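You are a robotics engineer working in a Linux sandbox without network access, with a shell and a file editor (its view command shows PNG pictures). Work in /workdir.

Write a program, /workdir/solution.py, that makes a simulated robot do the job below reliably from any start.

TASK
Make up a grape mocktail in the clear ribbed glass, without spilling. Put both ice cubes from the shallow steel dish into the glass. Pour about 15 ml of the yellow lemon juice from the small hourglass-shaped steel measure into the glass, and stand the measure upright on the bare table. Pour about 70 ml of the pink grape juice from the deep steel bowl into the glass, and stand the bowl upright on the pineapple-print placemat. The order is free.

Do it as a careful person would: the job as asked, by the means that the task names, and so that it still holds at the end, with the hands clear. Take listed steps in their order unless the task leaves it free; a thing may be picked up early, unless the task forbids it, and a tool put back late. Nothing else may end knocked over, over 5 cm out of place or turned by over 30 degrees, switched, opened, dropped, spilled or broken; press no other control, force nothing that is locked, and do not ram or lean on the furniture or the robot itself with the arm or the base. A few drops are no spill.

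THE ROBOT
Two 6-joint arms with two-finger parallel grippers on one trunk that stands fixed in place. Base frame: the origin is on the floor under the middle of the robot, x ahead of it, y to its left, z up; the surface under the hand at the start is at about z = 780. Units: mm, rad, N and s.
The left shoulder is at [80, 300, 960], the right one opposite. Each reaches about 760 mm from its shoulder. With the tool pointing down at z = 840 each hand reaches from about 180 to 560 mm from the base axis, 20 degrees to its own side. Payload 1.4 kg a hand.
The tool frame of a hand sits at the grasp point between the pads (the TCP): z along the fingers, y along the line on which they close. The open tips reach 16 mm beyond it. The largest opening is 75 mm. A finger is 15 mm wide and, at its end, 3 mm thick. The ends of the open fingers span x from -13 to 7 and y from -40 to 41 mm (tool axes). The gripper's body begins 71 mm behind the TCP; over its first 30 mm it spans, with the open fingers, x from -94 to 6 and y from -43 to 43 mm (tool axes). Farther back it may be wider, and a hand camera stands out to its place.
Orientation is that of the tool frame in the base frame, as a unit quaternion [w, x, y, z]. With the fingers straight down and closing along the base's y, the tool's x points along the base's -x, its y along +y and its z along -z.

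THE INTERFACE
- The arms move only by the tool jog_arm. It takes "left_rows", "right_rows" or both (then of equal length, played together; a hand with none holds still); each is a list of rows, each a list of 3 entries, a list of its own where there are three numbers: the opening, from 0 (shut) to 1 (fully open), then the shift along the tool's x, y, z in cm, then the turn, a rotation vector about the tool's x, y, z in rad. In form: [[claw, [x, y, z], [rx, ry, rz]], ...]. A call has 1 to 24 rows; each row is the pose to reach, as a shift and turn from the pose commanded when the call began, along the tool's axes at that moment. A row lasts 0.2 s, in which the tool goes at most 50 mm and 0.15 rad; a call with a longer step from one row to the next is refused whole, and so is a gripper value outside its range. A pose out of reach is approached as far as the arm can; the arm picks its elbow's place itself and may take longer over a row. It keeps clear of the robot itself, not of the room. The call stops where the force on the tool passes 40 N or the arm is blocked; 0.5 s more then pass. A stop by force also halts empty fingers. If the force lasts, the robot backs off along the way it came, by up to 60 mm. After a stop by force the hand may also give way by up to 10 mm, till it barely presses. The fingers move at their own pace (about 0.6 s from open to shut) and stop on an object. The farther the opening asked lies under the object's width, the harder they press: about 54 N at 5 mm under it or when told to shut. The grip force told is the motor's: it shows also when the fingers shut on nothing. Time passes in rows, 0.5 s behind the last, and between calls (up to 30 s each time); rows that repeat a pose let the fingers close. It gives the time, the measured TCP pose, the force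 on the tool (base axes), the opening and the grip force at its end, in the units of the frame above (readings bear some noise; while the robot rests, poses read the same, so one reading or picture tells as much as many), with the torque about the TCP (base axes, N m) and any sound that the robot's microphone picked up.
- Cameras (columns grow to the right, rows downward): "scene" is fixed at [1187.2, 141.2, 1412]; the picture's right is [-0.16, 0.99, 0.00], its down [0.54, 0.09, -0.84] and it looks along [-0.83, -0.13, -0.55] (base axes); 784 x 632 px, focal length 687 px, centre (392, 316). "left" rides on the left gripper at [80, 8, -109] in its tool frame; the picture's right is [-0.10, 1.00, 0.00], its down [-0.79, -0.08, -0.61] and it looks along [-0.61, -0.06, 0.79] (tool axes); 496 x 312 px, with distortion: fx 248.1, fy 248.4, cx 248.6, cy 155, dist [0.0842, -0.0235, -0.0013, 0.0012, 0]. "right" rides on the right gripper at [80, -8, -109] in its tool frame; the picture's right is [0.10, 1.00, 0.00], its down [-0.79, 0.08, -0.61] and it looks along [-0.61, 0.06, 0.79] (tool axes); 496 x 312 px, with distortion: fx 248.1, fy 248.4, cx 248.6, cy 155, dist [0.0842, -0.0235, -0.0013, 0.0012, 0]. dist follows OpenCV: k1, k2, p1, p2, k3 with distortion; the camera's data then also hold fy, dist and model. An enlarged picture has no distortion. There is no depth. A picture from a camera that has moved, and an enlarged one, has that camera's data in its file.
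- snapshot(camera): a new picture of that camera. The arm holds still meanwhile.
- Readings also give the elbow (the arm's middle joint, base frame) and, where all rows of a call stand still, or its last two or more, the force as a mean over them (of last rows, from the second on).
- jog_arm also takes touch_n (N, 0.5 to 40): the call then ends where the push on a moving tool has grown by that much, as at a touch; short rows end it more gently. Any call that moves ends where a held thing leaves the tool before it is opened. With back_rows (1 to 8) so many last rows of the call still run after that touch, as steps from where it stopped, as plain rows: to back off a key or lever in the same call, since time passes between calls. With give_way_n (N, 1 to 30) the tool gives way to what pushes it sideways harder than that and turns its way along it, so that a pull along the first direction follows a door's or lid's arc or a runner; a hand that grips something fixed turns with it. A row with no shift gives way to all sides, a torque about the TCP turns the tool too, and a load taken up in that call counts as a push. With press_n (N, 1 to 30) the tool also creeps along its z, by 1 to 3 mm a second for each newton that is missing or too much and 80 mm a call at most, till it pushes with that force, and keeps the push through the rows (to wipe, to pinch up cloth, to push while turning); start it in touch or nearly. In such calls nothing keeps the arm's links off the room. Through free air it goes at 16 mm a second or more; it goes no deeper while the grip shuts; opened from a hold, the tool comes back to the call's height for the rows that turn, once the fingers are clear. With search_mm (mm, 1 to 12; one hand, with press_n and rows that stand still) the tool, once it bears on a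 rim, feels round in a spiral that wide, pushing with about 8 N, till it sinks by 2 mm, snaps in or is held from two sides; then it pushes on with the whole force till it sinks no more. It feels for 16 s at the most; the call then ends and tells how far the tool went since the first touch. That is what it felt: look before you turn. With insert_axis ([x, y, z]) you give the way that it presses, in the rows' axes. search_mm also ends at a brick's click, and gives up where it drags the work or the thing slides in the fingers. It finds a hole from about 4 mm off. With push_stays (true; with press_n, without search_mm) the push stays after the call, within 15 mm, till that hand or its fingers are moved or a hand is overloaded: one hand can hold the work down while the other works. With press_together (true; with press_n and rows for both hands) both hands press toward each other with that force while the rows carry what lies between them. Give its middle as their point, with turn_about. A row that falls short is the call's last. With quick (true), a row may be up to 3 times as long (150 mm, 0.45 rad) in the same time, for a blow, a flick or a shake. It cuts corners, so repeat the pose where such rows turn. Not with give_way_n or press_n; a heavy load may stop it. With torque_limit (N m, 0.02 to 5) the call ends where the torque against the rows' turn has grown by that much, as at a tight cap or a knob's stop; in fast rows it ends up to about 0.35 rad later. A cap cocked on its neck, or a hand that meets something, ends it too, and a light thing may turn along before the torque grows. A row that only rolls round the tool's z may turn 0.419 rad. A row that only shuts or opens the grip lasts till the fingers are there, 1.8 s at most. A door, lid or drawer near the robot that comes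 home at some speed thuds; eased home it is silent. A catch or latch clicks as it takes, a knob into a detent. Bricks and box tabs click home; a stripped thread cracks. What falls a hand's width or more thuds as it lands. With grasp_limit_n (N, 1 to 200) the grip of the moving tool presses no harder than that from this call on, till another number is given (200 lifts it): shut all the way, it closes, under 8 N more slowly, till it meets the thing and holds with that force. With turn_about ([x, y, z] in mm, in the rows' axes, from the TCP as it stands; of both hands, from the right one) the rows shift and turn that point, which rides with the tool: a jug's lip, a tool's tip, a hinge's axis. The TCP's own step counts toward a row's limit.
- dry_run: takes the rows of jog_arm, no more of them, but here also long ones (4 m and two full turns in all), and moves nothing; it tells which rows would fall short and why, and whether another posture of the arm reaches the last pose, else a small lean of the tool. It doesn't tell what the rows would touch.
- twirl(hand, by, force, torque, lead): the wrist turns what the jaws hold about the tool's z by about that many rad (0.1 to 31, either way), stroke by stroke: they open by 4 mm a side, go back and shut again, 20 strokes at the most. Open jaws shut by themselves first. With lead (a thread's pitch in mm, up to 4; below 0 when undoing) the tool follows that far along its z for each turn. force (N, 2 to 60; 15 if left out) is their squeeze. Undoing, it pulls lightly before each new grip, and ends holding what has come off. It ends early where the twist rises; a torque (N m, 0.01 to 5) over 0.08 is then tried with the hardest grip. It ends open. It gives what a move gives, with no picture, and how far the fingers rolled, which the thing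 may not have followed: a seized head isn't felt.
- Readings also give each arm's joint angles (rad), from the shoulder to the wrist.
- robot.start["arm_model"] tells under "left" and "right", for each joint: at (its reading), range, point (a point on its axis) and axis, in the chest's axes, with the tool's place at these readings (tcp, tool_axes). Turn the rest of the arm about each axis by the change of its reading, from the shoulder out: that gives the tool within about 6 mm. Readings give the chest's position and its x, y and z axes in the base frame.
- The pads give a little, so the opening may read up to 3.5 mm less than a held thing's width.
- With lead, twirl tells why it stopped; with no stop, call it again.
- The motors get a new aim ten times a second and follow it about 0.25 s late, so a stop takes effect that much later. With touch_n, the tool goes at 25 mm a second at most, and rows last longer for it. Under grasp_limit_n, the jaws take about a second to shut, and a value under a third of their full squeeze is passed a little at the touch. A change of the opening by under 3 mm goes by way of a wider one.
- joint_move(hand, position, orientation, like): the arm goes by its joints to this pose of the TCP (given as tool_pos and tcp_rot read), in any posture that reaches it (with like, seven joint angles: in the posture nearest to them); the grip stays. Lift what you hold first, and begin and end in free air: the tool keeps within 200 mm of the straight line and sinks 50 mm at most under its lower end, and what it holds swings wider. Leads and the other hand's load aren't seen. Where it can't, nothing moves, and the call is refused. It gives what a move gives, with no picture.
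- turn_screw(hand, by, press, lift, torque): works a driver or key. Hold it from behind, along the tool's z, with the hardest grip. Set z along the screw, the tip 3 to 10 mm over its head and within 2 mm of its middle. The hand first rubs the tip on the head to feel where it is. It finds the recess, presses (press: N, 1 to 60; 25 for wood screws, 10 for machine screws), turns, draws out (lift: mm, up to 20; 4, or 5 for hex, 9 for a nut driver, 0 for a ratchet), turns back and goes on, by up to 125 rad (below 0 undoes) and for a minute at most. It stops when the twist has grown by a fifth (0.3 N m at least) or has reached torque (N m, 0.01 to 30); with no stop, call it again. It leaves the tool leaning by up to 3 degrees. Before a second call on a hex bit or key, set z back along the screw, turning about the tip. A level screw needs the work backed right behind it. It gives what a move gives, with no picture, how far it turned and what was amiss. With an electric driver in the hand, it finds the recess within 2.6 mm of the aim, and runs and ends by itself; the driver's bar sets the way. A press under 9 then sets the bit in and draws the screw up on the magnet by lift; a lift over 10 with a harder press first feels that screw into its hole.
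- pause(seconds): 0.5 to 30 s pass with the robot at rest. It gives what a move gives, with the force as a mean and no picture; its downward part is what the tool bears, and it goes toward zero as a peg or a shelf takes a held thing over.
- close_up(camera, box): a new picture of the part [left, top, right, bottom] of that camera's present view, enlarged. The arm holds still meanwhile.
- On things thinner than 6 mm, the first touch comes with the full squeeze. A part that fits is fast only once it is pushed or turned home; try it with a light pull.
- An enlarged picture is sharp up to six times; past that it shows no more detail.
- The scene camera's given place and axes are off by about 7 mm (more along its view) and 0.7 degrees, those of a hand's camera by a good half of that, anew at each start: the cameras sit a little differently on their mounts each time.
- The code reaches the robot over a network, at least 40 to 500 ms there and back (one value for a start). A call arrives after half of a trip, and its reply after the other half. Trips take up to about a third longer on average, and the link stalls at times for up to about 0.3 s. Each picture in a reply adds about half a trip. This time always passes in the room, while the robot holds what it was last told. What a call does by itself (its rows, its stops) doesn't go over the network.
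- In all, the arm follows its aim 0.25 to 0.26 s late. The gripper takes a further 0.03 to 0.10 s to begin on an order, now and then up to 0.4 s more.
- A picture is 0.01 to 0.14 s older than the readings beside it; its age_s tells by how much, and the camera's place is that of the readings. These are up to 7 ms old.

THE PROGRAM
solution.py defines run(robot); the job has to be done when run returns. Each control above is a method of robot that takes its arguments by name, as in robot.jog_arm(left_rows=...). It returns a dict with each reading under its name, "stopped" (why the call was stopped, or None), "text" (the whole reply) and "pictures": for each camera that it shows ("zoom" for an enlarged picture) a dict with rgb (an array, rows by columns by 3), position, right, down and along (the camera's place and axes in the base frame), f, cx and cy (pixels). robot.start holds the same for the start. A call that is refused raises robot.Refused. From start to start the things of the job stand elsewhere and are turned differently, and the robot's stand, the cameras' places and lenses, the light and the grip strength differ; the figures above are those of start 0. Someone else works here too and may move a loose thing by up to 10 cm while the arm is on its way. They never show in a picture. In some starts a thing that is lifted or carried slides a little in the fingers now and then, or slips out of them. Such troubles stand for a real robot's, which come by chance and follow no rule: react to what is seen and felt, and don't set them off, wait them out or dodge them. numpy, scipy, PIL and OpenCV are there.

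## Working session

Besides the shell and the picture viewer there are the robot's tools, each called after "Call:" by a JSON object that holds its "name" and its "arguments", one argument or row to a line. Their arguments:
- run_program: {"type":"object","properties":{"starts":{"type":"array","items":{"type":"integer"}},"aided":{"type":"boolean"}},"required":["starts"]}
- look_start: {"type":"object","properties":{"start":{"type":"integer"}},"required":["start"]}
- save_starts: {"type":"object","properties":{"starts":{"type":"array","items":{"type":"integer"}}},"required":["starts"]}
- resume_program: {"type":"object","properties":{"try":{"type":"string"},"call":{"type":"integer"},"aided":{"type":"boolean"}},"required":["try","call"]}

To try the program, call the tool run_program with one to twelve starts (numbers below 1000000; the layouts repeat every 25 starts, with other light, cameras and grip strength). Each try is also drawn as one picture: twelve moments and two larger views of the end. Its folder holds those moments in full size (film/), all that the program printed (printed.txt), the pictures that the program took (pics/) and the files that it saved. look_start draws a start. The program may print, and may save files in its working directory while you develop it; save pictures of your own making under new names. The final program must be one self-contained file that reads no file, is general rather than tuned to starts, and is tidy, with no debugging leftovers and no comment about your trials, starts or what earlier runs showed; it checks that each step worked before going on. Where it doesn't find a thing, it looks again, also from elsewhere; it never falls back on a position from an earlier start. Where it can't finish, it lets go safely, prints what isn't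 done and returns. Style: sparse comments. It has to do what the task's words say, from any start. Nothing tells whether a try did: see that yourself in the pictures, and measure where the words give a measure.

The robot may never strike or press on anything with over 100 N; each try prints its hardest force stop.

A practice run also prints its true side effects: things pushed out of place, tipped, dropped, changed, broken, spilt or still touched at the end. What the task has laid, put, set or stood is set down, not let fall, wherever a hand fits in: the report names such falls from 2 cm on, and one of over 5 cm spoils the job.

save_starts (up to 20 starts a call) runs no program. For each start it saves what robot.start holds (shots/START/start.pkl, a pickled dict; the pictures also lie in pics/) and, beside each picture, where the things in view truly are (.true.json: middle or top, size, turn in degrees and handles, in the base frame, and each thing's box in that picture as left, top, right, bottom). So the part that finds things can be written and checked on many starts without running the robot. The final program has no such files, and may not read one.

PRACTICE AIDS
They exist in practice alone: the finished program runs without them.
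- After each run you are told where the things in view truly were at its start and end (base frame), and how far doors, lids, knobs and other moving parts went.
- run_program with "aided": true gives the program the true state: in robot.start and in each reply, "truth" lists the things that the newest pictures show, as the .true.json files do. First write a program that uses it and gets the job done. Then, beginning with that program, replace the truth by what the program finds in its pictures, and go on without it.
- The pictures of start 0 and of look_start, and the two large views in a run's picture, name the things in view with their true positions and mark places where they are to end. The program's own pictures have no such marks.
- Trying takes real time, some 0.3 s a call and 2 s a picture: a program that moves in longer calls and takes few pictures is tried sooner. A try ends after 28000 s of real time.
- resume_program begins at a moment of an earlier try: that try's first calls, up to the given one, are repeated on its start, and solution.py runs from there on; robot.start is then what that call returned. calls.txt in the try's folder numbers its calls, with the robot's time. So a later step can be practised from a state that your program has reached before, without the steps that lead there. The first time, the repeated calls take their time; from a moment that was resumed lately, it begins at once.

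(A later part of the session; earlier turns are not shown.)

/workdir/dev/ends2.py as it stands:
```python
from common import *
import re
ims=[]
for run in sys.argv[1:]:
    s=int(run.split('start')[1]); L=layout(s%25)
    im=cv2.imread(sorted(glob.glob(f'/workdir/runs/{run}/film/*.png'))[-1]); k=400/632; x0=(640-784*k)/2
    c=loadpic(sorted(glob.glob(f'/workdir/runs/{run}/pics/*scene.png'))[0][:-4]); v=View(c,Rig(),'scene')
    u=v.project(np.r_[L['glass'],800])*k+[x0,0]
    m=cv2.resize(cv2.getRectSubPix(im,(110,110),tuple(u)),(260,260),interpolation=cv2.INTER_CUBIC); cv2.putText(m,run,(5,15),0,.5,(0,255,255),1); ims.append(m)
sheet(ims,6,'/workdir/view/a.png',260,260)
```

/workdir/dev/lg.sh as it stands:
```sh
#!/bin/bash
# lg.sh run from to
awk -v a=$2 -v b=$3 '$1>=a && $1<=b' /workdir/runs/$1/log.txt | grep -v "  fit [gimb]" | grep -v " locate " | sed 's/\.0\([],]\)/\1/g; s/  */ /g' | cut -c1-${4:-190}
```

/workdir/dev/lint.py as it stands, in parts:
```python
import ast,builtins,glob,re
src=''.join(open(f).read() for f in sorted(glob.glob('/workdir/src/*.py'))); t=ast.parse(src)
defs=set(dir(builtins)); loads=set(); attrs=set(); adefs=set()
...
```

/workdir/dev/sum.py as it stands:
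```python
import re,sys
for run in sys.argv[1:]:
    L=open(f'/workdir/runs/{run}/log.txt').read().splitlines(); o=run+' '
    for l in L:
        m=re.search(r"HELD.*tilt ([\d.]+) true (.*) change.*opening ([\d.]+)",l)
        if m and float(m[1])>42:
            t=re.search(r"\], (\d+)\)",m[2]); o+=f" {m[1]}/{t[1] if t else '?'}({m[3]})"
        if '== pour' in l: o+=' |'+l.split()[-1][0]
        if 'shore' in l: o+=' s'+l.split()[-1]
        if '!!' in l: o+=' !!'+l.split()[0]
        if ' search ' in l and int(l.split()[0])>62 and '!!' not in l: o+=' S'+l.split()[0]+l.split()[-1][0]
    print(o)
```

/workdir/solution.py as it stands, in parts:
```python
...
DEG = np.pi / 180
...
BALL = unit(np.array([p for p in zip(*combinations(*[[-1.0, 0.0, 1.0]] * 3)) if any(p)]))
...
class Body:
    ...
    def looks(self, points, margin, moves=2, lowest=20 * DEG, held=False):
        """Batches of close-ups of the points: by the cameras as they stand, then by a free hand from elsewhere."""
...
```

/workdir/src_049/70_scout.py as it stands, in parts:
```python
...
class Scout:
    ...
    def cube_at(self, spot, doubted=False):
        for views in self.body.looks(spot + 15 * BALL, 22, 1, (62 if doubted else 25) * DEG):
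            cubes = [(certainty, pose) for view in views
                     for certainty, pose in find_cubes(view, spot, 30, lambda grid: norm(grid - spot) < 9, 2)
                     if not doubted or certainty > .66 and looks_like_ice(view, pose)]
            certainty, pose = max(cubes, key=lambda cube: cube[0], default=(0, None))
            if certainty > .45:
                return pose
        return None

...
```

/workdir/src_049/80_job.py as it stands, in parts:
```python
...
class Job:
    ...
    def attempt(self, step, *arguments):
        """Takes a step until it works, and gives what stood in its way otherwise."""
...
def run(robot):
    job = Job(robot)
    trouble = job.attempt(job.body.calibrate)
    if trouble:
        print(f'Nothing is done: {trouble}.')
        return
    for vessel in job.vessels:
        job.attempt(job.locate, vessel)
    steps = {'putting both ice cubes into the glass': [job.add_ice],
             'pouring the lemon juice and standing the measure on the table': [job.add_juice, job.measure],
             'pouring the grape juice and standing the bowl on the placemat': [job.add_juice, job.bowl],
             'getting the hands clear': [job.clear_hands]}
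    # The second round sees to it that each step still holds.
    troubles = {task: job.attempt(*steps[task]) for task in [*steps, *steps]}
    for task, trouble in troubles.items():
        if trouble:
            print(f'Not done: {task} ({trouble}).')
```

Call:
{"name": "run_program", "arguments": {
  "starts": [161,154,169,172,241,150],
  "aided": true
}}

```text
start 161: the program ran to its end; ended at 482 s after 266 calls; force stops 0; side effects: none; picture: runs/051_start161/film.png
truly, at the start (base frame, mm): ice cube middle [339.0, 197.0, 792.0], turned -104.0 degrees; ribbed glass middle [401.0, -112.0, 838.0], turned -57.0 degrees; ice cube middle [408.0, 145.0, 792.0], turned -3.0 degrees; spirit measure middle [419.0, -298.0, 824.0], turned 6.0 degrees; dark wooden table top [670.0, 0.0, 780.0], turned -90.0 degrees; steel bowl middle [765.0, 78.0, 812.0], turned -87.0 degrees; pineapple print placemat middle [648.0, 0.0, 781.0], its own corners [[468.0, 260.0, 781.0], [468.0, -260.0, 781.0], [828.0, -260.0, 781.0], [828.0, 260.0, 781.0]], 100% lying open; ice dish middle [370.0, 170.0, 798.0], turned -90.0 degrees; black grape middle [524.0, 340.0, 791.0], turned -83.0 degrees; black grape middle [515.0, 364.0, 790.0], turned -174.0 degrees; black grape middle [556.0, 336.0, 791.0], turned 39.0 degrees; black grape middle [557.0, 369.0, 791.0], turned 119.0 degrees; grape dish middle [560.0, 375.0, 798.0], turned -90.0 degrees; black grape middle [555.0, 395.0, 790.0], turned -19.0 degrees; black grape middle [550.0, 422.0, 790.0], turned 12.0 degrees; black grape middle [586.0, 353.0, 790.0], turned -62.0 degrees
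truly, at the end (base frame, mm): ribbed glass middle [401.0, -112.0, 838.0], turned -57.0 degrees; spirit measure middle [391.0, -299.0, 824.0], turned 8.0 degrees; dark wooden table top [670.0, 0.0, 780.0], turned -90.0 degrees; steel bowl middle [735.0, 75.0, 812.0], turned -102.0 degrees; pineapple print placemat middle [648.0, 0.0, 781.0], its own corners [[468.0, 260.0, 781.0], [468.0, -260.0, 781.0], [828.0, -260.0, 781.0], [828.0, 260.0, 781.0]], 100% lying open; kitchen scale tare button middle [494.0, 565.0, 799.0], slid to -0.0 (shut 0.0, open 2.0); black grape middle [510.0, 391.0, 791.0], turned 67.0 degrees; black grape middle [528.0, 407.0, 790.0], turned 144.0 degrees; sugar spoon middle [558.0, 488.0, 784.0], turned 2.0 degrees; lemon half middle [525.0, -545.0, 813.0], turned -90.0 degrees; black grape middle [515.0, 364.0, 790.0], turned -174.0 degrees; black grape middle [550.0, 422.0, 790.0], turned 12.0 degrees; black grape middle [524.0, 340.0, 791.0], turned -83.0 degrees; black grape middle [555.0, 395.0, 790.0], turned -19.0 degrees; grape dish middle [560.0, 375.0, 798.0], turned -90.0 degrees; black grape middle [557.0, 369.0, 791.0], turned 119.0 degrees
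truly, parts that move: kitchen scale tare button slides from 0 (shut) to 2 (open) mm: -0 at the start, -0 to -0 on the way, -0 at the end; blender speed dial turns from 0 (shut) to 120 (open) degrees: 0 at the start, 0 to 0 on the way, 0 at the end; blender paddle turns from 0 (shut) to 180 (open) degrees: -0 at the start, -0 to -0 on the way, -0 at the end; blender drive turns from 0 (shut) to 180 (open) degrees: 0 at the start, 0 to 0 on the way, 0 at the end
80 !! take_cube an ice cube has been moved

start 154: the program ran to its end; ended at 439 s after 270 calls; force stops 0; side effects: none; picture: runs/051_start154/film.png
truly, at the start (base frame, mm): ice cube middle [389.0, 247.0, 792.0], turned -104.0 degrees; ribbed glass middle [428.0, 83.0, 838.0], turned -66.0 degrees; ice cube middle [458.0, 195.0, 792.0], turned -3.0 degrees; spirit measure middle [303.0, -164.0, 824.0], turned -66.0 degrees; dark wooden table top [720.0, 50.0, 780.0], turned -90.0 degrees; steel bowl middle [635.0, 159.0, 812.0], turned -39.0 degrees; pineapple print placemat middle [698.0, 50.0, 781.0], its own corners [[518.0, 310.0, 781.0], [518.0, -210.0, 781.0], [878.0, -210.0, 781.0], [878.0, 310.0, 781.0]], 100% lying open; ice dish middle [420.0, 220.0, 798.0], turned -90.0 degrees; black grape middle [574.0, 390.0, 791.0], turned -83.0 degrees; black grape middle [565.0, 414.0, 790.0], turned -174.0 degrees; black grape middle [560.0, 441.0, 791.0], turned 67.0 degrees; black grape middle [606.0, 386.0, 791.0], turned 39.0 degrees; black grape middle [578.0, 457.0, 790.0], turned 144.0 degrees; black grape middle [607.0, 419.0, 791.0], turned 119.0 degrees; grape dish middle [610.0, 425.0, 798.0], turned -90.0 degrees; black grape middle [605.0, 445.0, 790.0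], turned -19.0 degrees
truly, at the end (base frame, mm): ribbed glass middle [428.0, 83.0, 838.0], turned -66.0 degrees; spirit measure middle [349.0, -149.0, 824.0], turned -56.0 degrees; dark wooden table top [720.0, 50.0, 780.0], turned -90.0 degrees; steel bowl middle [638.0, 155.0, 812.0], turned -31.0 degrees; pineapple print placemat middle [698.0, 50.0, 781.0], its own corners [[518.0, 310.0, 781.0], [518.0, -210.0, 781.0], [878.0, -210.0, 781.0], [878.0, 310.0, 781.0]], 100% lying open; lemon half middle [575.0, -495.0, 813.0], turned -90.0 degrees; black grape middle [560.0, 441.0, 791.0], turned 67.0 degrees; black grape middle [565.0, 414.0, 790.0], turned -174.0 degrees; black grape middle [578.0, 457.0, 790.0], turned 144.0 degrees; black grape middle [574.0, 390.0, 791.0], turned -83.0 degrees; lemon half middle [610.0, -565.0, 811.0], turned 10.0 degrees; black grape middle [600.0, 472.0, 790.0], turned 12.0 degrees; sugar spoon middle [608.0, 538.0, 784.0], turned 2.0 degrees; mint sprig middle [564.0, -656.0, 799.0], turned -105.0 degrees; black grape middle [605.0, 445.0, 790.0], turned -19.0 degrees; ice dish middle [420.0, 220.0, 798.0], turned -90.0 degrees
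194 !! come_above the measure has slid in the fingers

start 169: the program ran to its end; ended at 517 s after 264 calls; force stops 0; side effects: none; picture: runs/051_start169/film.png
truly, at the start (base frame, mm): ice cube middle [389.0, 47.0, 792.0], turned -104.0 degrees; ribbed glass middle [355.0, -119.0, 838.0], turned 154.0 degrees; ice cube middle [458.0, -5.0, 792.0], turned -3.0 degrees; spirit measure middle [424.0, -267.0, 824.0], turned -65.0 degrees; dark wooden table top [720.0, -150.0, 780.0], turned -90.0 degrees; steel bowl middle [745.0, -102.0, 812.0], turned 16.0 degrees; pineapple print placemat middle [698.0, -150.0, 781.0], its own corners [[518.0, 110.0, 781.0], [518.0, -410.0, 781.0], [878.0, -410.0, 781.0], [878.0, 110.0, 781.0]], 100% lying open; black grape middle [560.0, 241.0, 791.0], turned 67.0 degrees; black grape middle [578.0, 257.0, 790.0], turned 144.0 degrees; black grape middle [565.0, 214.0, 790.0], turned -174.0 degrees; sugar spoon middle [608.0, 338.0, 784.0], turned 2.0 degrees; black grape middle [600.0, 272.0, 790.0], turned 12.0 degrees; black grape middle [574.0, 190.0, 791.0], turned -83.0 degrees; black grape middle [605.0, 245.0, 790.0], turned -19.0 degrees; grape dish middle [610.0, 225.0, 798.0], turned -90.0 degrees; black grape middle [607.0, 219.0, 791.0], turned 119.0 degrees
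truly, at the end (base frame, mm): ice cube middle [350.0, -123.0, 817.0], turned -150.0 degrees; ribbed glass middle [355.0, -119.0, 838.0], turned 154.0 degrees; ice cube middle [359.0, -111.0, 835.0], turned 50.0 degrees; spirit measure middle [424.0, -267.0, 824.0], turned -65.0 degrees; dark wooden table top [720.0, -150.0, 780.0], turned -90.0 degrees; steel bowl middle [732.0, -101.0, 812.0], turned 9.0 degrees; pineapple print placemat middle [698.0, -150.0, 781.0], its own corners [[518.0, 110.0, 781.0], [518.0, -410.0, 781.0], [878.0, -410.0, 781.0], [878.0, 110.0, 781.0]], 100% lying open; lemon half middle [575.0, -695.0, 813.0], turned -90.0 degrees; black grape middle [560.0, 241.0, 791.0], turned 67.0 degrees; black grape middle [565.0, 214.0, 790.0], turned -174.0 degrees; lemon half middle [665.0, -700.0, 814.0], turned -40.0 degrees; grape dish middle [610.0, 225.0, 798.0], turned -90.0 degrees
truly, parts that move: blender speed dial turns from 0 (shut) to 120 (open) degrees: 0 at the start, 0 to 0 on the way, 0 at the end; left table drawer slides from 0 (shut) to 320 (open) mm: 0 at the start, 0 to 0 on the way, 0 at the end

start 172: the program ran to its end; ended at 412 s after 260 calls; force stops 0; side effects: none; picture: runs/051_start172/film.png
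truly, at the start (base frame, mm): ice cube middle [389.0, 347.0, 792.0], turned -104.0 degrees; ribbed glass middle [381.0, 140.0, 838.0], turned 156.0 degrees; ice cube middle [458.0, 295.0, 792.0], turned -3.0 degrees; spirit measure middle [347.0, -129.0, 824.0], turned -126.0 degrees; dark wooden table top [720.0, 150.0, 780.0], turned -90.0 degrees; steel bowl middle [782.0, 163.0, 812.0], turned -154.0 degrees; pineapple print placemat middle [698.0, 150.0, 781.0], its own corners [[518.0, 410.0, 781.0], [518.0, -110.0, 781.0], [878.0, -110.0, 781.0], [878.0, 410.0, 781.0]], 100% lying open; ice dish middle [420.0, 320.0, 798.0], turned -90.0 degrees; lemon half middle [575.0, -395.0, 813.0], turned -90.0 degrees; black grape middle [574.0, 490.0, 791.0], turned -83.0 degrees; black grape middle [565.0, 514.0, 790.0], turned -174.0 degrees; black grape middle [606.0, 486.0, 791.0], turned 39.0 degrees; lemon half middle [665.0, -400.0, 814.0], turned -40.0 degrees; black grape middle [560.0, 541.0, 791.0], turned 67.0 degrees; wooden board middle [630.0, -480.0, 788.0], turned -90.0 degrees; mint sprig middle [564.0, -556.0, 799.0], turned -105.0 degrees
truly, at the end (base frame, mm): ribbed glass middle [381.0, 140.0, 838.0], turned 156.0 degrees; spirit measure middle [375.0, -101.0, 824.0], turned -130.0 degrees; dark wooden table top [720.0, 150.0, 780.0], turned -90.0 degrees; steel bowl middle [767.0, 159.0, 812.0], turned -163.0 degrees; pineapple print placemat middle [698.0, 150.0, 781.0], its own corners [[518.0, 410.0, 781.0], [518.0, -110.0, 781.0], [878.0, -110.0, 781.0], [878.0, 410.0, 781.0]], 100% lying open; ice dish middle [420.0, 320.0, 798.0], turned -90.0 degrees; black grape middle [560.0, 541.0, 791.0], turned 67.0 degrees; black grape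 middle [565.0, 514.0, 790.0], turned -174.0 degrees; mint sprig middle [564.0, -556.0, 799.0], turned -105.0 degrees; black grape middle [574.0, 490.0, 791.0], turned -83.0 degrees; lemon half middle [575.0, -395.0, 813.0], turned -90.0 degrees; black grape middle [578.0, 557.0, 790.0], turned 144.0 degrees; lemon half middle [610.0, -465.0, 811.0], turned 10.0 degrees; black grape middle [606.0, 486.0, 791.0], turned 39.0 degrees; black grape middle [607.0, 519.0, 791.0], turned 119.0 degrees; grape dish middle [610.0, 525.0, 798.0], turned -90.0 degrees
truly, parts that move: blender speed dial turns from 0 (shut) to 120 (open) degrees: 0 at the start, 0 to 0 on the way, 0 at the end; blender paddle turns from 0 (shut) to 180 (open) degrees: -0 at the start, -0 to -0 on the way, -0 at the end

start 241: the program ran to its end; ended at 477 s after 263 calls; force stops 0; side effects: none; picture: runs/051_start241/film.png
truly, at the start (base frame, mm): ice cube middle [379.0, -101.0, 792.0], turned -149.0 degrees; ribbed glass middle [206.0, -234.0, 838.0], turned -88.0 degrees; ice cube middle [391.0, -186.0, 792.0], turned -48.0 degrees; spirit measure middle [16.0, -500.0, 824.0], turned 58.0 degrees; dark wooden table top [474.0, -474.0, 780.0], turned -135.0 degrees; steel bowl middle [595.0, -421.0, 812.0], turned 52.0 degrees; pineapple print placemat middle [458.0, -458.0, 781.0], its own corners [[515.0, -147.0, 781.0], [147.0, -515.0, 781.0], [402.0, -769.0, 781.0], [769.0, -402.0, 781.0]], 100% lying open; ice dish middle [382.0, -141.0, 798.0], turned -135.0 degrees; black grape middle [611.0, -130.0, 791.0], turned -128.0 degrees; black grape middle [631.0, -156.0, 791.0], turned -6.0 degrees; black grape middle [622.0, -106.0, 790.0],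 turned 141.0 degrees; black grape middle [664.0, -165.0, 790.0], turned -107.0 degrees; black grape middle [655.0, -133.0, 791.0], turned 74.0 degrees; left table drawer middle [507.0, -68.0, 679.0], slid to 0.0 (shut 0.0, open 320.0); grape dish middle [661.0, -131.0, 798.0], turned -135.0 degrees; black grape middle [690.0, -169.0, 790.0], turned 5.0 degrees
truly, at the end (base frame, mm): ribbed glass middle [206.0, -234.0, 838.0], turned -88.0 degrees; ice cube middle [209.0, -226.0, 837.0], turned -103.0 degrees; spirit measure middle [30.0, -546.0, 824.0], turned 29.0 degrees; dark wooden table top [474.0, -474.0, 780.0], turned -135.0 degrees; steel bowl middle [595.0, -422.0, 812.0], turned 22.0 degrees; pineapple print placemat middle [458.0, -458.0, 781.0], its own corners [[515.0, -147.0, 781.0], [147.0, -515.0, 781.0], [402.0, -769.0, 781.0], [769.0, -402.0, 781.0]], 100% lying open; ice dish middle [382.0, -141.0, 798.0], turned -135.0 degrees; black grape middle [611.0, -130.0, 791.0], turned -128.0 degrees; black grape middle [631.0, -156.0, 791.0], turned -6.0 degrees; black grape middle [654.0, -185.0, 791.0], turned 170.0 degrees; black grape middle [622.0, -106.0, 790.0], turned 141.0 degrees; black grape middle [664.0, -165.0, 790.0], turned -107.0 degrees; black grape middle [655.0, -133.0, 791.0], turned 74.0 degrees; grape dish middle [661.0, -131.0, 798.0], turned -135.0 degrees; black grape middle [690.0, -169.0, 790.0], turned 5.0 degrees; black grape middle [637.0, -85.0, 791.0], turned 22.0 degrees
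truly, parts that move: left table drawer slides from 0 (shut) to 320 (open) mm: 0 at the start, 0 to 0 on the way, 0 at the end; kitchen scale tare button slides from 0 (shut) to 2 (open) mm: -0 at the start, -0 to -0 on the way, -0 at the end; blender speed dial turns from 0 (shut) to 120 (open) degrees: 0 at the start, 0 to 0 on the way, 0 at the end

start 150: the program ran to its end; ended at 487 s after 277 calls; force stops 0; side effects: none; picture: runs/051_start150/film.png
truly, at the start (base frame, mm): ice cube middle [339.0, 197.0, 792.0], turned -104.0 degrees; ribbed glass middle [426.0, -60.0, 838.0], turned -100.0 degrees; ice cube middle [408.0, 145.0, 792.0], turned -3.0 degrees; spirit measure middle [368.0, -212.0, 824.0], turned -96.0 degrees; dark wooden table top [670.0, 0.0, 780.0], turned -90.0 degrees; steel bowl middle [728.0, -50.0, 812.0], turned 82.0 degrees; pineapple print placemat middle [648.0, 0.0, 781.0], its own corners [[468.0, 260.0, 781.0], [468.0, -260.0, 781.0], [828.0, -260.0, 781.0], [828.0, 260.0, 781.0]], 100% lying open; ice dish middle [370.0, 170.0, 798.0], turned -90.0 degrees; black grape middle [524.0, 340.0, 791.0], turned -83.0 degrees; black grape middle [515.0, 364.0, 790.0], turned -174.0 degrees; black grape middle [510.0, 391.0, 791.0], turned 67.0 degrees; black grape middle [556.0, 336.0, 791.0], turned 39.0 degrees; black grape middle [528.0, 407.0, 790.0], turned 144.0 degrees; black grape middle [557.0, 369.0, 791.0], turned 119.0 degrees; grape dish middle [560.0, 375.0, 798.0], turned -90.0 degrees; black grape middle [555.0, 395.0, 790.0], turned -19.0 degrees
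truly, at the end (base frame, mm): ice cube middle [422.0, -55.0, 822.0], turned -138.0 degrees; ribbed glass middle [426.0, -60.0, 838.0], turned -100.0 degrees; ice cube middle [428.0, -68.0, 838.0], turned -158.0 degrees; spirit measure middle [369.0, -212.0, 824.0], turned -104.0 degrees; dark wooden table top [670.0, 0.0, 780.0], turned -90.0 degrees; steel bowl middle [728.0, -48.0, 812.0], turned 75.0 degrees; pineapple print placemat middle [648.0, 0.0, 781.0], its own corners [[468.0, 260.0, 781.0], [468.0, -260.0, 781.0], [828.0, -260.0, 781.0], [828.0, 260.0, 781.0]], 100% lying open; lemon half middle [525.0, -545.0, 813.0], turned -90.0 degrees; black grape middle [510.0, 391.0, 791.0], turned 67.0 degrees; black grape middle [528.0, 407.0, 790.0], turned 144.0 degrees; sugar spoon middle [558.0, 488.0, 784.0], turned 2.0 degrees; black grape middle [515.0, 364.0, 790.0], turned -174.0 degrees; black grape middle [550.0, 422.0, 790.0], turned 12.0 degrees; black grape middle [555.0, 395.0, 790.0], turned -19.0 degrees; black grape middle [524.0, 340.0, 791.0], turned -83.0 degrees; lemon half middle [560.0, -615.0, 811.0], turned 10.0 degrees
truly, parts that move: blender speed dial turns from 0 (shut) to 120 (open) degrees: 0 at the start, 0 to 0 on the way, 0 at the end; kitchen scale tare button slides from 0 (shut) to 2 (open) mm: -0 at the start, -0 to -0 on the way, -0 at the end
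```

```bash
cd /workdir; cp dev/solution_049.py solution.py; cd dev; R=$(ls ../runs | grep ^051_); python sum.py $R; ./lg.sh 051_start161 62 135; ./lg.sh 051_start161 195 266; echo; ./lg.sh 051_start154 150 215; python ends2.py $R
```

```text
051_start150  S63b |m 56.4/56(23.0) s0.26 s0.45 |b 56.7/56(5.8) s0.23 s0.59
051_start154  S66b |m 56.5/57(23.8) !!194 s0.05 s0.40 |b 56.5/56(5.8) s0.22 s0.67
051_start161  !!80 |m 56.0/57(22.4) s0.08 s0.73 |b 55.8/55(5.4) s0.23 s0.59
051_start169  |m 57.0/57(22.4) s0.15 s0.64 |b 56.2/56(5.7) s0.19 s0.74
051_start172  |m 56.4/57(22.1) s0.30 s0.74 |b 57.1/57(5.8) s0.29 s0.59
051_start241  |m 58.2/60(22.3) s0.01 s0.82 |b 57.8/57(5.5) s0.37 s0.54
 64 145 elsewhere left True
 65 145 == add_ice 
 68 151 elsewhere left True
 69 151 cubes left 69 [('0.87', [400, 144]), ('0.83', [332, 195]), ('0.37', [408, 167])] [([339, 197, 792], 0), ([408, 145, 792], 0)]
 69 151 == take_cube 
 75 166 above 0 16 right [ 1. 0.9 0.6 1. -0.2 -0.2]
 78 171 cubes right 78 [('0.24', [345, 190])] [([374, 157, 792], 0), ([408, 145, 792], 0)]
 79 174 elsewhere left True
 80 174 cubes left 80 [('0.11', [326, 209])] [([374, 157, 792], 0), ([408, 145, 792], 0)]
 80 174 !! take_cube Moved an ice cube has been moved ['take_cube']
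 81 176 == add_ice 
 86 189 elsewhere left True
 87 189 cubes left 87 [('0.84', [402, 146]), ('0.78', [367, 158]), ('0.36', [410, 195])] [([374, 157, 792], 0), ([408, 145, 792], 0)]
 87 189 == take_cube 
 94 204 above 0 16 right [ 1. 0.8 0.9 0.9 -0.2 -0.3]
 97 209 cubes right 97 [('0.84', [367, 159])] [([374, 157, 792], 0), ([408, 145, 792], 0)]
 100 214 grip 0 -> 23.5 miss [-1.7 -0.6 -3.4]
 101 217 == drop_cube 
 108 223 above 0 1 right [ 0.5 0.3 1.7 0.8 -0. -0. ]
 117 235 grip 0 -> 23.5 miss [1. 1.7 1.5]
 118 236 grip 32 -> 32.6 miss [1. 1.7 1.5]
 124 247 elsewhere left True
 125 247 cubes left 125 [('0.94', [404, 147]), ('0.38', [412, 176]), ('0.23', [381, 147])] [([396, -111, 804], 90), ([410, 147, 792], 0)]
 125 247 == take_cube 
 129 257 above 0 16 right [1. 0.9 0.7 1.1 0.6 1.1]
 132 265 elsewhere left True
 133 265 cubes left 133 [('0.65', [404, 147])] [([396, -111, 804], 90), ([410, 147, 792], 0)]
 197 365 fit_held [('right', 197)] 55.3 False
 197 365 elsewhere left False
 197 365 HELD [ 419.6 -155.6 907.5] tilt 56.0 true [([428, -157, 907], 57)] change [ 0.7 0.3 -0.4] [-0.1 0.6 -0. ] opening 22.4 dz 0
 199 371 == stand measure
 202 378 above 0 16 right [-0.4 0.2 1.9 1. -0.7 1.4]
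 204 381 fit_held [('right', 204)] 1.0 False
 204 381 elsewhere left False
 204 381 HELD [ 382. -297.1 847. ] tilt 1.1 true [([389, -296, 846], 1)] change [-1.5 -0.7 0.7] [ 0.3 -1.1 -0. ] opening 22.4 dz -1
 209 388 grip 64 -> 63.6 miss [ 0.9 -2.5 0.7]
 213 393 shore right 213 (6, 19) 0.08
 213 393 shore right 213 (22, 33) 0.73
 213 393 == add_juice bowl
 215 393 == take bowl
 216 399 plan left grip [ 56.4 0. -17.1] axis [-3.6 -7.7 -5.3]
 218 404 above 0 16 left [-0.3 0.9 0.9 0.3 -0.3 -1. ]
 228 417 grip 0 -> 6.1 miss [-1.1 -0.2 -1.7]
 229 418 == pour bowl
 233 426 above 0 16 left [-0.4 0.5 1.6 0.1 0.5 -0.4]
 235 426 fit_held [('scene', 234), ('left', 235)] 2.8 True
 235 426 HELD [480.4 -63.6 947.3] tilt 2.9 true [([487, -64, 947], 2)] change [ 0.8 -0.8 -1.5] [-2.9 -0.2 -0.6] opening 5.4 dz 1
 239 434 fit_held [('scene', 238), ('left', 239)] 30.5 True
 239 434 HELD [469.5 -67.4 925.1] tilt 30.4 true [([476, -69, 926], 30)] change [-1.5 1.2 -1.4] [ 0.4 -0.6 -0.8] opening 5.4 dz 2
 245 444 fit_held [('scene', 244), ('left', 245)] 55.8 True
 245 444 HELD [460.4 -76. 950.8] tilt 55.8 true [([468, -76, 952], 55)] change [-0.6 -0.2 1. ] [-0.3 0.6 1.5] opening 5.4 dz 2
 247 451 == stand bowl
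 249 458 above 0 16 left [-0.2 1. 0.7 0.4 -0.1 -0.8]
 252 460 fit_held [('scene', 251), ('left', 252)] 0.6 True
 252 460 HELD [731.6 80.9 844.9] tilt 0.6 true [([737, 79, 845], 1)] change [ 1.2 -2.4 -1. ] [1.3 0.1 0.3] opening 5.4 dz 3
 258 471 grip 30 -> 30.3 miss [ 0.6 -3. 1.1]
 262 475 shore scene 262 (46.5, 50.5) 0.23
 262 475 shore scene 262 (53.5, 61) 0.59
 263 480 == add_ice 
 263 480 == add_juice measure
 264 480 == add_juice bowl
 266 480 end 1328

 150 240 cubes left 150 [('0.31', [417, 168]), ('0.25', [373, 239]), ('0.23', [374, 194])] [([433, 87, 804], 90), ([424, 77, 826], 0)]
 150 240 == add_juice measure
 152 240 == take measure
 153 247 plan left grip [ 1.2 0. -49.1] axis [-6.4 0. -7.7]
 156 252 above 0 16 left [-0.8 1. 0.7 1.4 0.7 -1.6]
 165 276 grip 0 -> 24.7 miss [-1.3 0.2 -2.5]
 166 277 == pour measure
 174 286 above 1 16 left [-0.1 0.8 1. 1.5 0.7 -1.4]
 176 286 fit_held [('scene', 175), ('left', 176)] 3.2 True
 176 286 HELD [471.9 129.1 963.7] tilt 3.5 true [([471, 128, 963], 3)] change [-2.5 -2.7 2.1] [ 1.4 -2.7 0.3] opening 23.8 dz -2
 180 295 fit_held [('scene', 179), ('left', 180)] 18.1 True
 180 295 HELD [463.4 120.3 904. ] tilt 18.0 true [([463, 120, 903], 18)] change [ 0.3 0.7 -0.9] [ 0. 0. -1.1] opening 23.8 dz -1
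 189 305 fit_held [('scene', 188), ('left', 189)] 56.6 False
 189 305 elsewhere right False
 189 305 HELD [465.3 119.6 909.4] tilt 56.5 true [([465, 119, 909], 57)] change [-0.4 0.4 0.3] [-0.4 0.5 -0. ] opening 23.8 dz -2
 191 312 == stand measure
 194 319 fit_held [('left', 194)] 2.5 False
 194 319 elsewhere right False
 194 319 HELD [ 346.9 -146.3 957.3] tilt 0.7 true [([349, -147, 956], 2)] change [-0.8 1.1 -0.7] [-0.3 -0.8 0. ] opening 22.6 dz -1
 194 319 !! come_above Moved the measure has slid in the fingers ['come_above', 'check_hold']
 195 321 grip 0 -> 22.6 miss [ 0.5 1.3 -6. ]
 195 321 == add_juice measure
 195 321 == stand measure
 197 323 above 0 16 left [-0.7 1.1 0.6 1.5 0.8 -1.7]
 199 326 fit_held [('left', 199)] 1.7 False
 199 326 elsewhere right False
 199 326 HELD [ 346.9 -146.9 850.5] tilt 0.4 true [([348, -148, 849], 2)] change [-0.2 -0.4 0.5] [ 0.1 -0.4 0. ] opening 22.6 dz -2
 203 333 grip 64 -> 63.8 miss [-1.3 0.5 0.1]
 207 337 shore left 207 (6, 19) 0.05
 207 337 shore left 207 (22, 33) 0.40
 207 337 == add_juice bowl
 209 337 == take bowl
 210 344 plan left grip [ 55.8 0. -20.3] axis [-4.6 4.2 -7.8]
 212 353 elsewhere right True
```

View /workdir/view/a.png

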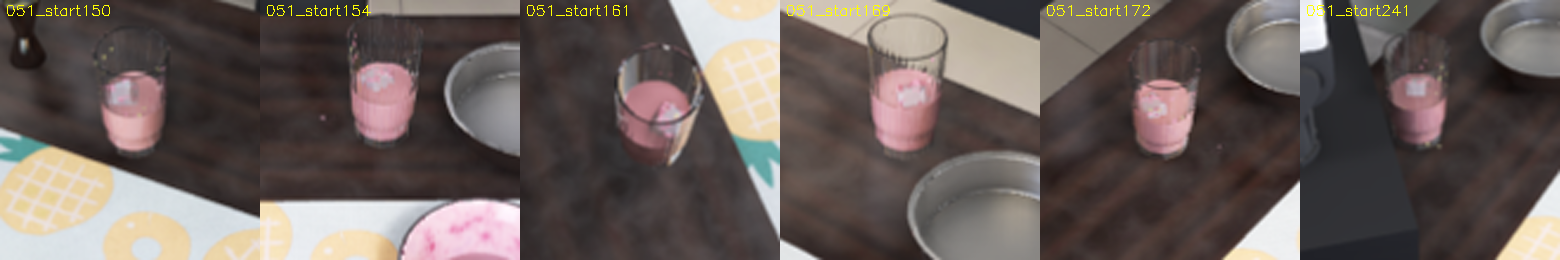

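```bash
cd /workdir; sed -n 1,110p src/20_view.py; cut -c1-150 runs/050_start154/calls.txt | sed -n '150,200p' | awk '{printf "%s | ", $0} NR%8==0{print ""}'
```

```text
# Pictures

FAR = 1e4


class View:
    """A picture, placed in the table's frame by the rig."""

    def __init__(self, picture, rig, camera, reading=None, q=None):
        self.rig, self.camera, self.q = rig, camera, q
        self.rgb = np.asarray(picture['rgb'], np.float32)
        self.size = np.array(self.rgb.shape[1::-1])
        self.focal = np.array([picture['f'], picture.get('fy', picture['f'])])
        self.centre = np.array([picture['cx'], picture['cy']]) - .5
        self.dist = np.asarray(picture.get('dist', np.zeros(5)), float)
        self.read = shift(picture['position'])
        u, _, v = np.linalg.svd(np.column_stack([picture[k] for k in ('right', 'down', 'along')]))
        self.read[:3, :3] = u @ v
        self.free = np.full(self.size[::-1], FAR, np.float32)
        self.edge_maps = {}
        if q is not None:
            self.read = inverse(chain(camera, reading)[0]) @ self.read

    def pose(self, wobble=0.0):
        if self.q is None:
            return self.read @ small_move(self.rig['scene'])
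        return self.rig.tool(self.camera, self.q + wobble) @ self.read @ small_move(self.rig[self.camera + 'mount'])

    def project(self, points, pose=None):
        p = place(inverse(self.pose() if pose is None else pose), points)
        x, y = np.moveaxis(p[..., :2] / np.maximum(p[..., 2:], 1e-3), -1, 0).clip(-9, 9)
        k1, k2, p1, p2 = self.dist[:4]
        r = np.minimum(x * x + y * y, 2)
        grow = 1 + k1 * r + k2 * r * r
        return self.centre + self.focal * np.stack([x * grow + 2 * p1 * x * y + p2 * (r + 2 * x * x),
                                                    y * grow + 2 * p2 * x * y + p1 * (r + 2 * y * y)], -1)

    def rays(self, pixels):
        flat = ((np.asarray(pixels, float) - self.centre) / self.focal).reshape(-1, 1, 2)
        xy = cv2.undistortPoints(flat, np.eye(3), self.dist).reshape(np.shape(pixels))
        return np.concatenate([xy, np.ones_like(xy[..., :1])], -1)

    def on_level(self, rays, z):
        T = self.pose()
        d = rays @ T[:3, :3].T
        return origin(T) + d * ((z - T[2, 3]) / np.minimum(d[..., 2:], -1e-3))

    def cover(self, bodies):
        """Notes how far each pixel sees before it meets one of some convex bodies, each given as points."""
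        pose = self.pose()
        ahead = (points[(points - origin(pose)) @ pose[:3, 2] > 15] for points in bodies)
        self.free[:] = FAR
        for distance, points in sorted(((norm(p.mean(0) - origin(pose)), p) for p in ahead if len(p) > 2),
                                       key=lambda body: -body[0]):
            cv2.fillConvexPoly(self.free, cv2.convexHull(np.int32(self.project(points, pose))), distance)
        self.free = cv2.erode(self.free, np.ones((5, 5), np.uint8))
        return self

    def shows(self, pixels, border=2, distance=FAR):
        at = np.int32(np.clip(pixels, 0, self.size - 1))
        inside = ((pixels > border) & (pixels < self.size - 1 - border)).all(-1)
        return inside & (self.free[at[..., 1], at[..., 0]] >= distance)

    def sees(self, points):
        return self.shows(self.project(points), distance=norm(points - origin(self.pose())) + 5)

    def frame(self, points, most=4.5):
        """A box for an enlarged picture of the points."""
        pixels = self.project(points).clip(0, self.size)
        low, high = pixels.min(0), pixels.max(0)
        extent = self.size * np.clip(((high - low) / self.size).max(), 1 / most, 1)
        corner = np.clip((low + high - extent) / 2, 0, self.size - extent)
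        return [int(v) for v in (*corner, *(corner + extent))]

    def colours(self, pixels):
        return sample(self.rgb, pixels)

    def resolves(self, points):
        """Whether level ground at the points is near enough, and seen steeply enough, to show outlines."""
        rays = origin(self.pose()) - points
        return self.focal[0] * rays[..., 2] > .23 * norm(rays) ** 2

    def edges(self, width):
        """Edge strength against the local contrast, as a vector at twice the edge's angle, smeared to a width."""
        level = max(round(2 * np.log2(width)), -1)
        if not self.edge_maps:
            gy, gx = np.gradient(np.sqrt(blur(self.rgb, .8) + 10), axis=(0, 1))
            xx, yy, xy = (gx * gx).sum(-1), (gy * gy).sum(-1), (gx * gy).sum(-1)
            usual = .5 * (xx + yy) + blur(xx + yy, 3) + 4 * np.median(xx + yy) + 1e-3
            self.edge_maps[-1] = np.float32(np.dstack([xx - yy, 2 * xy]) / usual[..., None])
        if level not in self.edge_maps:
            self.edge_maps[level] = blur(self.edge_maps[-1], 2 ** (level / 2)) * (1 + 2 ** level) ** .4
        return self.edge_maps[level]

    def flatten(self, grid):
        pixels = self.project(grid)
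        return self.colours(pixels), self.shows(pixels)


def sample(image, pixels):
    rows = np.float32(pixels).reshape(-1, *np.shape(pixels)[-2:])
    values = [cv2.remap(image, part, None, cv2.INTER_LINEAR, borderMode=cv2.BORDER_REPLICATE)
              for part in np.array_split(rows, len(rows) // 30000 + 1)]
    return np.concatenate(values).reshape(np.shape(pixels)[:-1] + image.shape[2:])


def level_grid(middle, half, step):
    nx, ny = (np.ones(2) * half / step).astype(int)
    x, y = np.meshgrid(np.arange(-nx, nx + 1) * step, np.arange(-ny, ny + 1) * step)
    return np.dstack([x, y, 0 * x]) + middle
150 248.6 s close_up | 151 252.9 s jog_arm | 152 253.2 s close_up | 153 253.8 s close_up | 154 254.2 s close_up | 155 259.6 s jog_arm | 156 265.9 s jog_arm | 157 266.2 s close_up | 
158 266.7 s close_up | 159 269.1 s jog_arm | 160 269.4 s close_up | 161 271.0 s jog_arm | 162 272.0 s jog_arm | 163 274.5 s jog_arm | 164 274.7 s close_up | 165 275.1 s close_up | 
166 282.2 s jog_arm | 167 287.9 s jog_arm | 168 289.1 s jog_arm | 169 290.8 s jog_arm | 170 293.4 s jog_arm | 171 299.1 s jog_arm | 172 304.8 s jog_arm | 173 310.7 s jog_arm | 
174 316.6 s jog_arm | 175 319.2 s jog_arm | 176 319.5 s close_up | 177 322.2 s jog_arm | 178 322.5 s close_up | 179 325.1 s jog_arm | 180 326.0 s jog_arm | 181 326.9 s jog_arm | 
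182 327.9 s jog_arm | 183 328.8 s jog_arm | 184 330.3 s jog_arm | 185 331.4 s jog_arm | 186 332.8 s jog_arm | 187 335.5 s jog_arm | 188 337.3 s jog_arm | 189 337.5 s close_up | 
190 338.0 s close_up | 191 343.0 s jog_arm | 192 349.4 s jog_arm | 193 352.5 s jog_arm | 194 352.7 s close_up | 195 353.1 s close_up | 196 353.5 s close_up | 197 353.9 s close_up | 
198 357.1 s jog_arm | 199 359.2 s jog_arm | 200 359.4 s close_up | 
```

```bash
cd /workdir; python - <<'E'
import glob
p='src/70_scout.py'; s=open(p).read()
old="        for views in self.body.looks(spot + 15 * BALL, 22, 1, (62 if doubted else 25) * DEG):\n"
new="        moves, lowest = (1, 62 * DEG) if doubted else (3, 25 * DEG)\n        for views in self.body.looks(spot + 15 * BALL, 22, moves, lowest):\n"
assert old in s; open(p,'w').write(s.replace(old,new))
p='src/80_job.py'; s=open(p).read()
old="""    # The second round sees to it that each step still holds.
    troubles = {task: job.attempt(*steps[task]) for task in [*steps, *steps]}
"""
new="""    # Further rounds see to it that each step still holds, and take up what is left.
    for repeated in (False, True, True):
        troubles = {task: job.attempt(*step) for task, step in steps.items()}
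        if repeated and not any(troubles.values()):
            break
"""
assert old in s; open(p,'w').write(s.replace(old,new))
open('solution.py','w').write(''.join(open(f).read() for f in sorted(glob.glob('src/*.py'))).rstrip()+'\n')
E
python dev/lint.py; diff dev/solution_049.py solution.py; grep -n "open(\|truth\|pickle\|print(" solution.py
```

```text
undefined set()
unused set()
unknown attrs set()
long [] 1893
1479c1479,1480
<         for views in self.body.looks(spot + 15 * BALL, 22, 1, (62 if doubted else 25) * DEG):
---
>         moves, lowest = (1, 62 * DEG) if doubted else (3, 25 * DEG)
>         for views in self.body.looks(spot + 15 * BALL, 22, moves, lowest):
1884,1885c1885,1889
<     # The second round sees to it that each step still holds.
<     troubles = {task: job.attempt(*steps[task]) for task in [*steps, *steps]}
---
>     # Further rounds see to it that each step still holds, and take up what is left.
>     for repeated in (False, True, True):
>         troubles = {task: job.attempt(*step) for task, step in steps.items()}
>         if repeated and not any(troubles.values()):
>             break
551:def match_print(view, scene, pose, scale, half, reach, least):
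576:def sight_print(view, scene):
582:        here, there = match_print(view, scene, pose, scale, half, reach, least)
1341:            sight = sight_print(self.overview[-1], scene)
1834:                    print(f'The {self.held.name} has slipped out of the fingers; juice may have been spilt.')
1877:        print(f'Nothing is done: {trouble}.')
1892:            print(f'Not done: {task} ({trouble}).')
```

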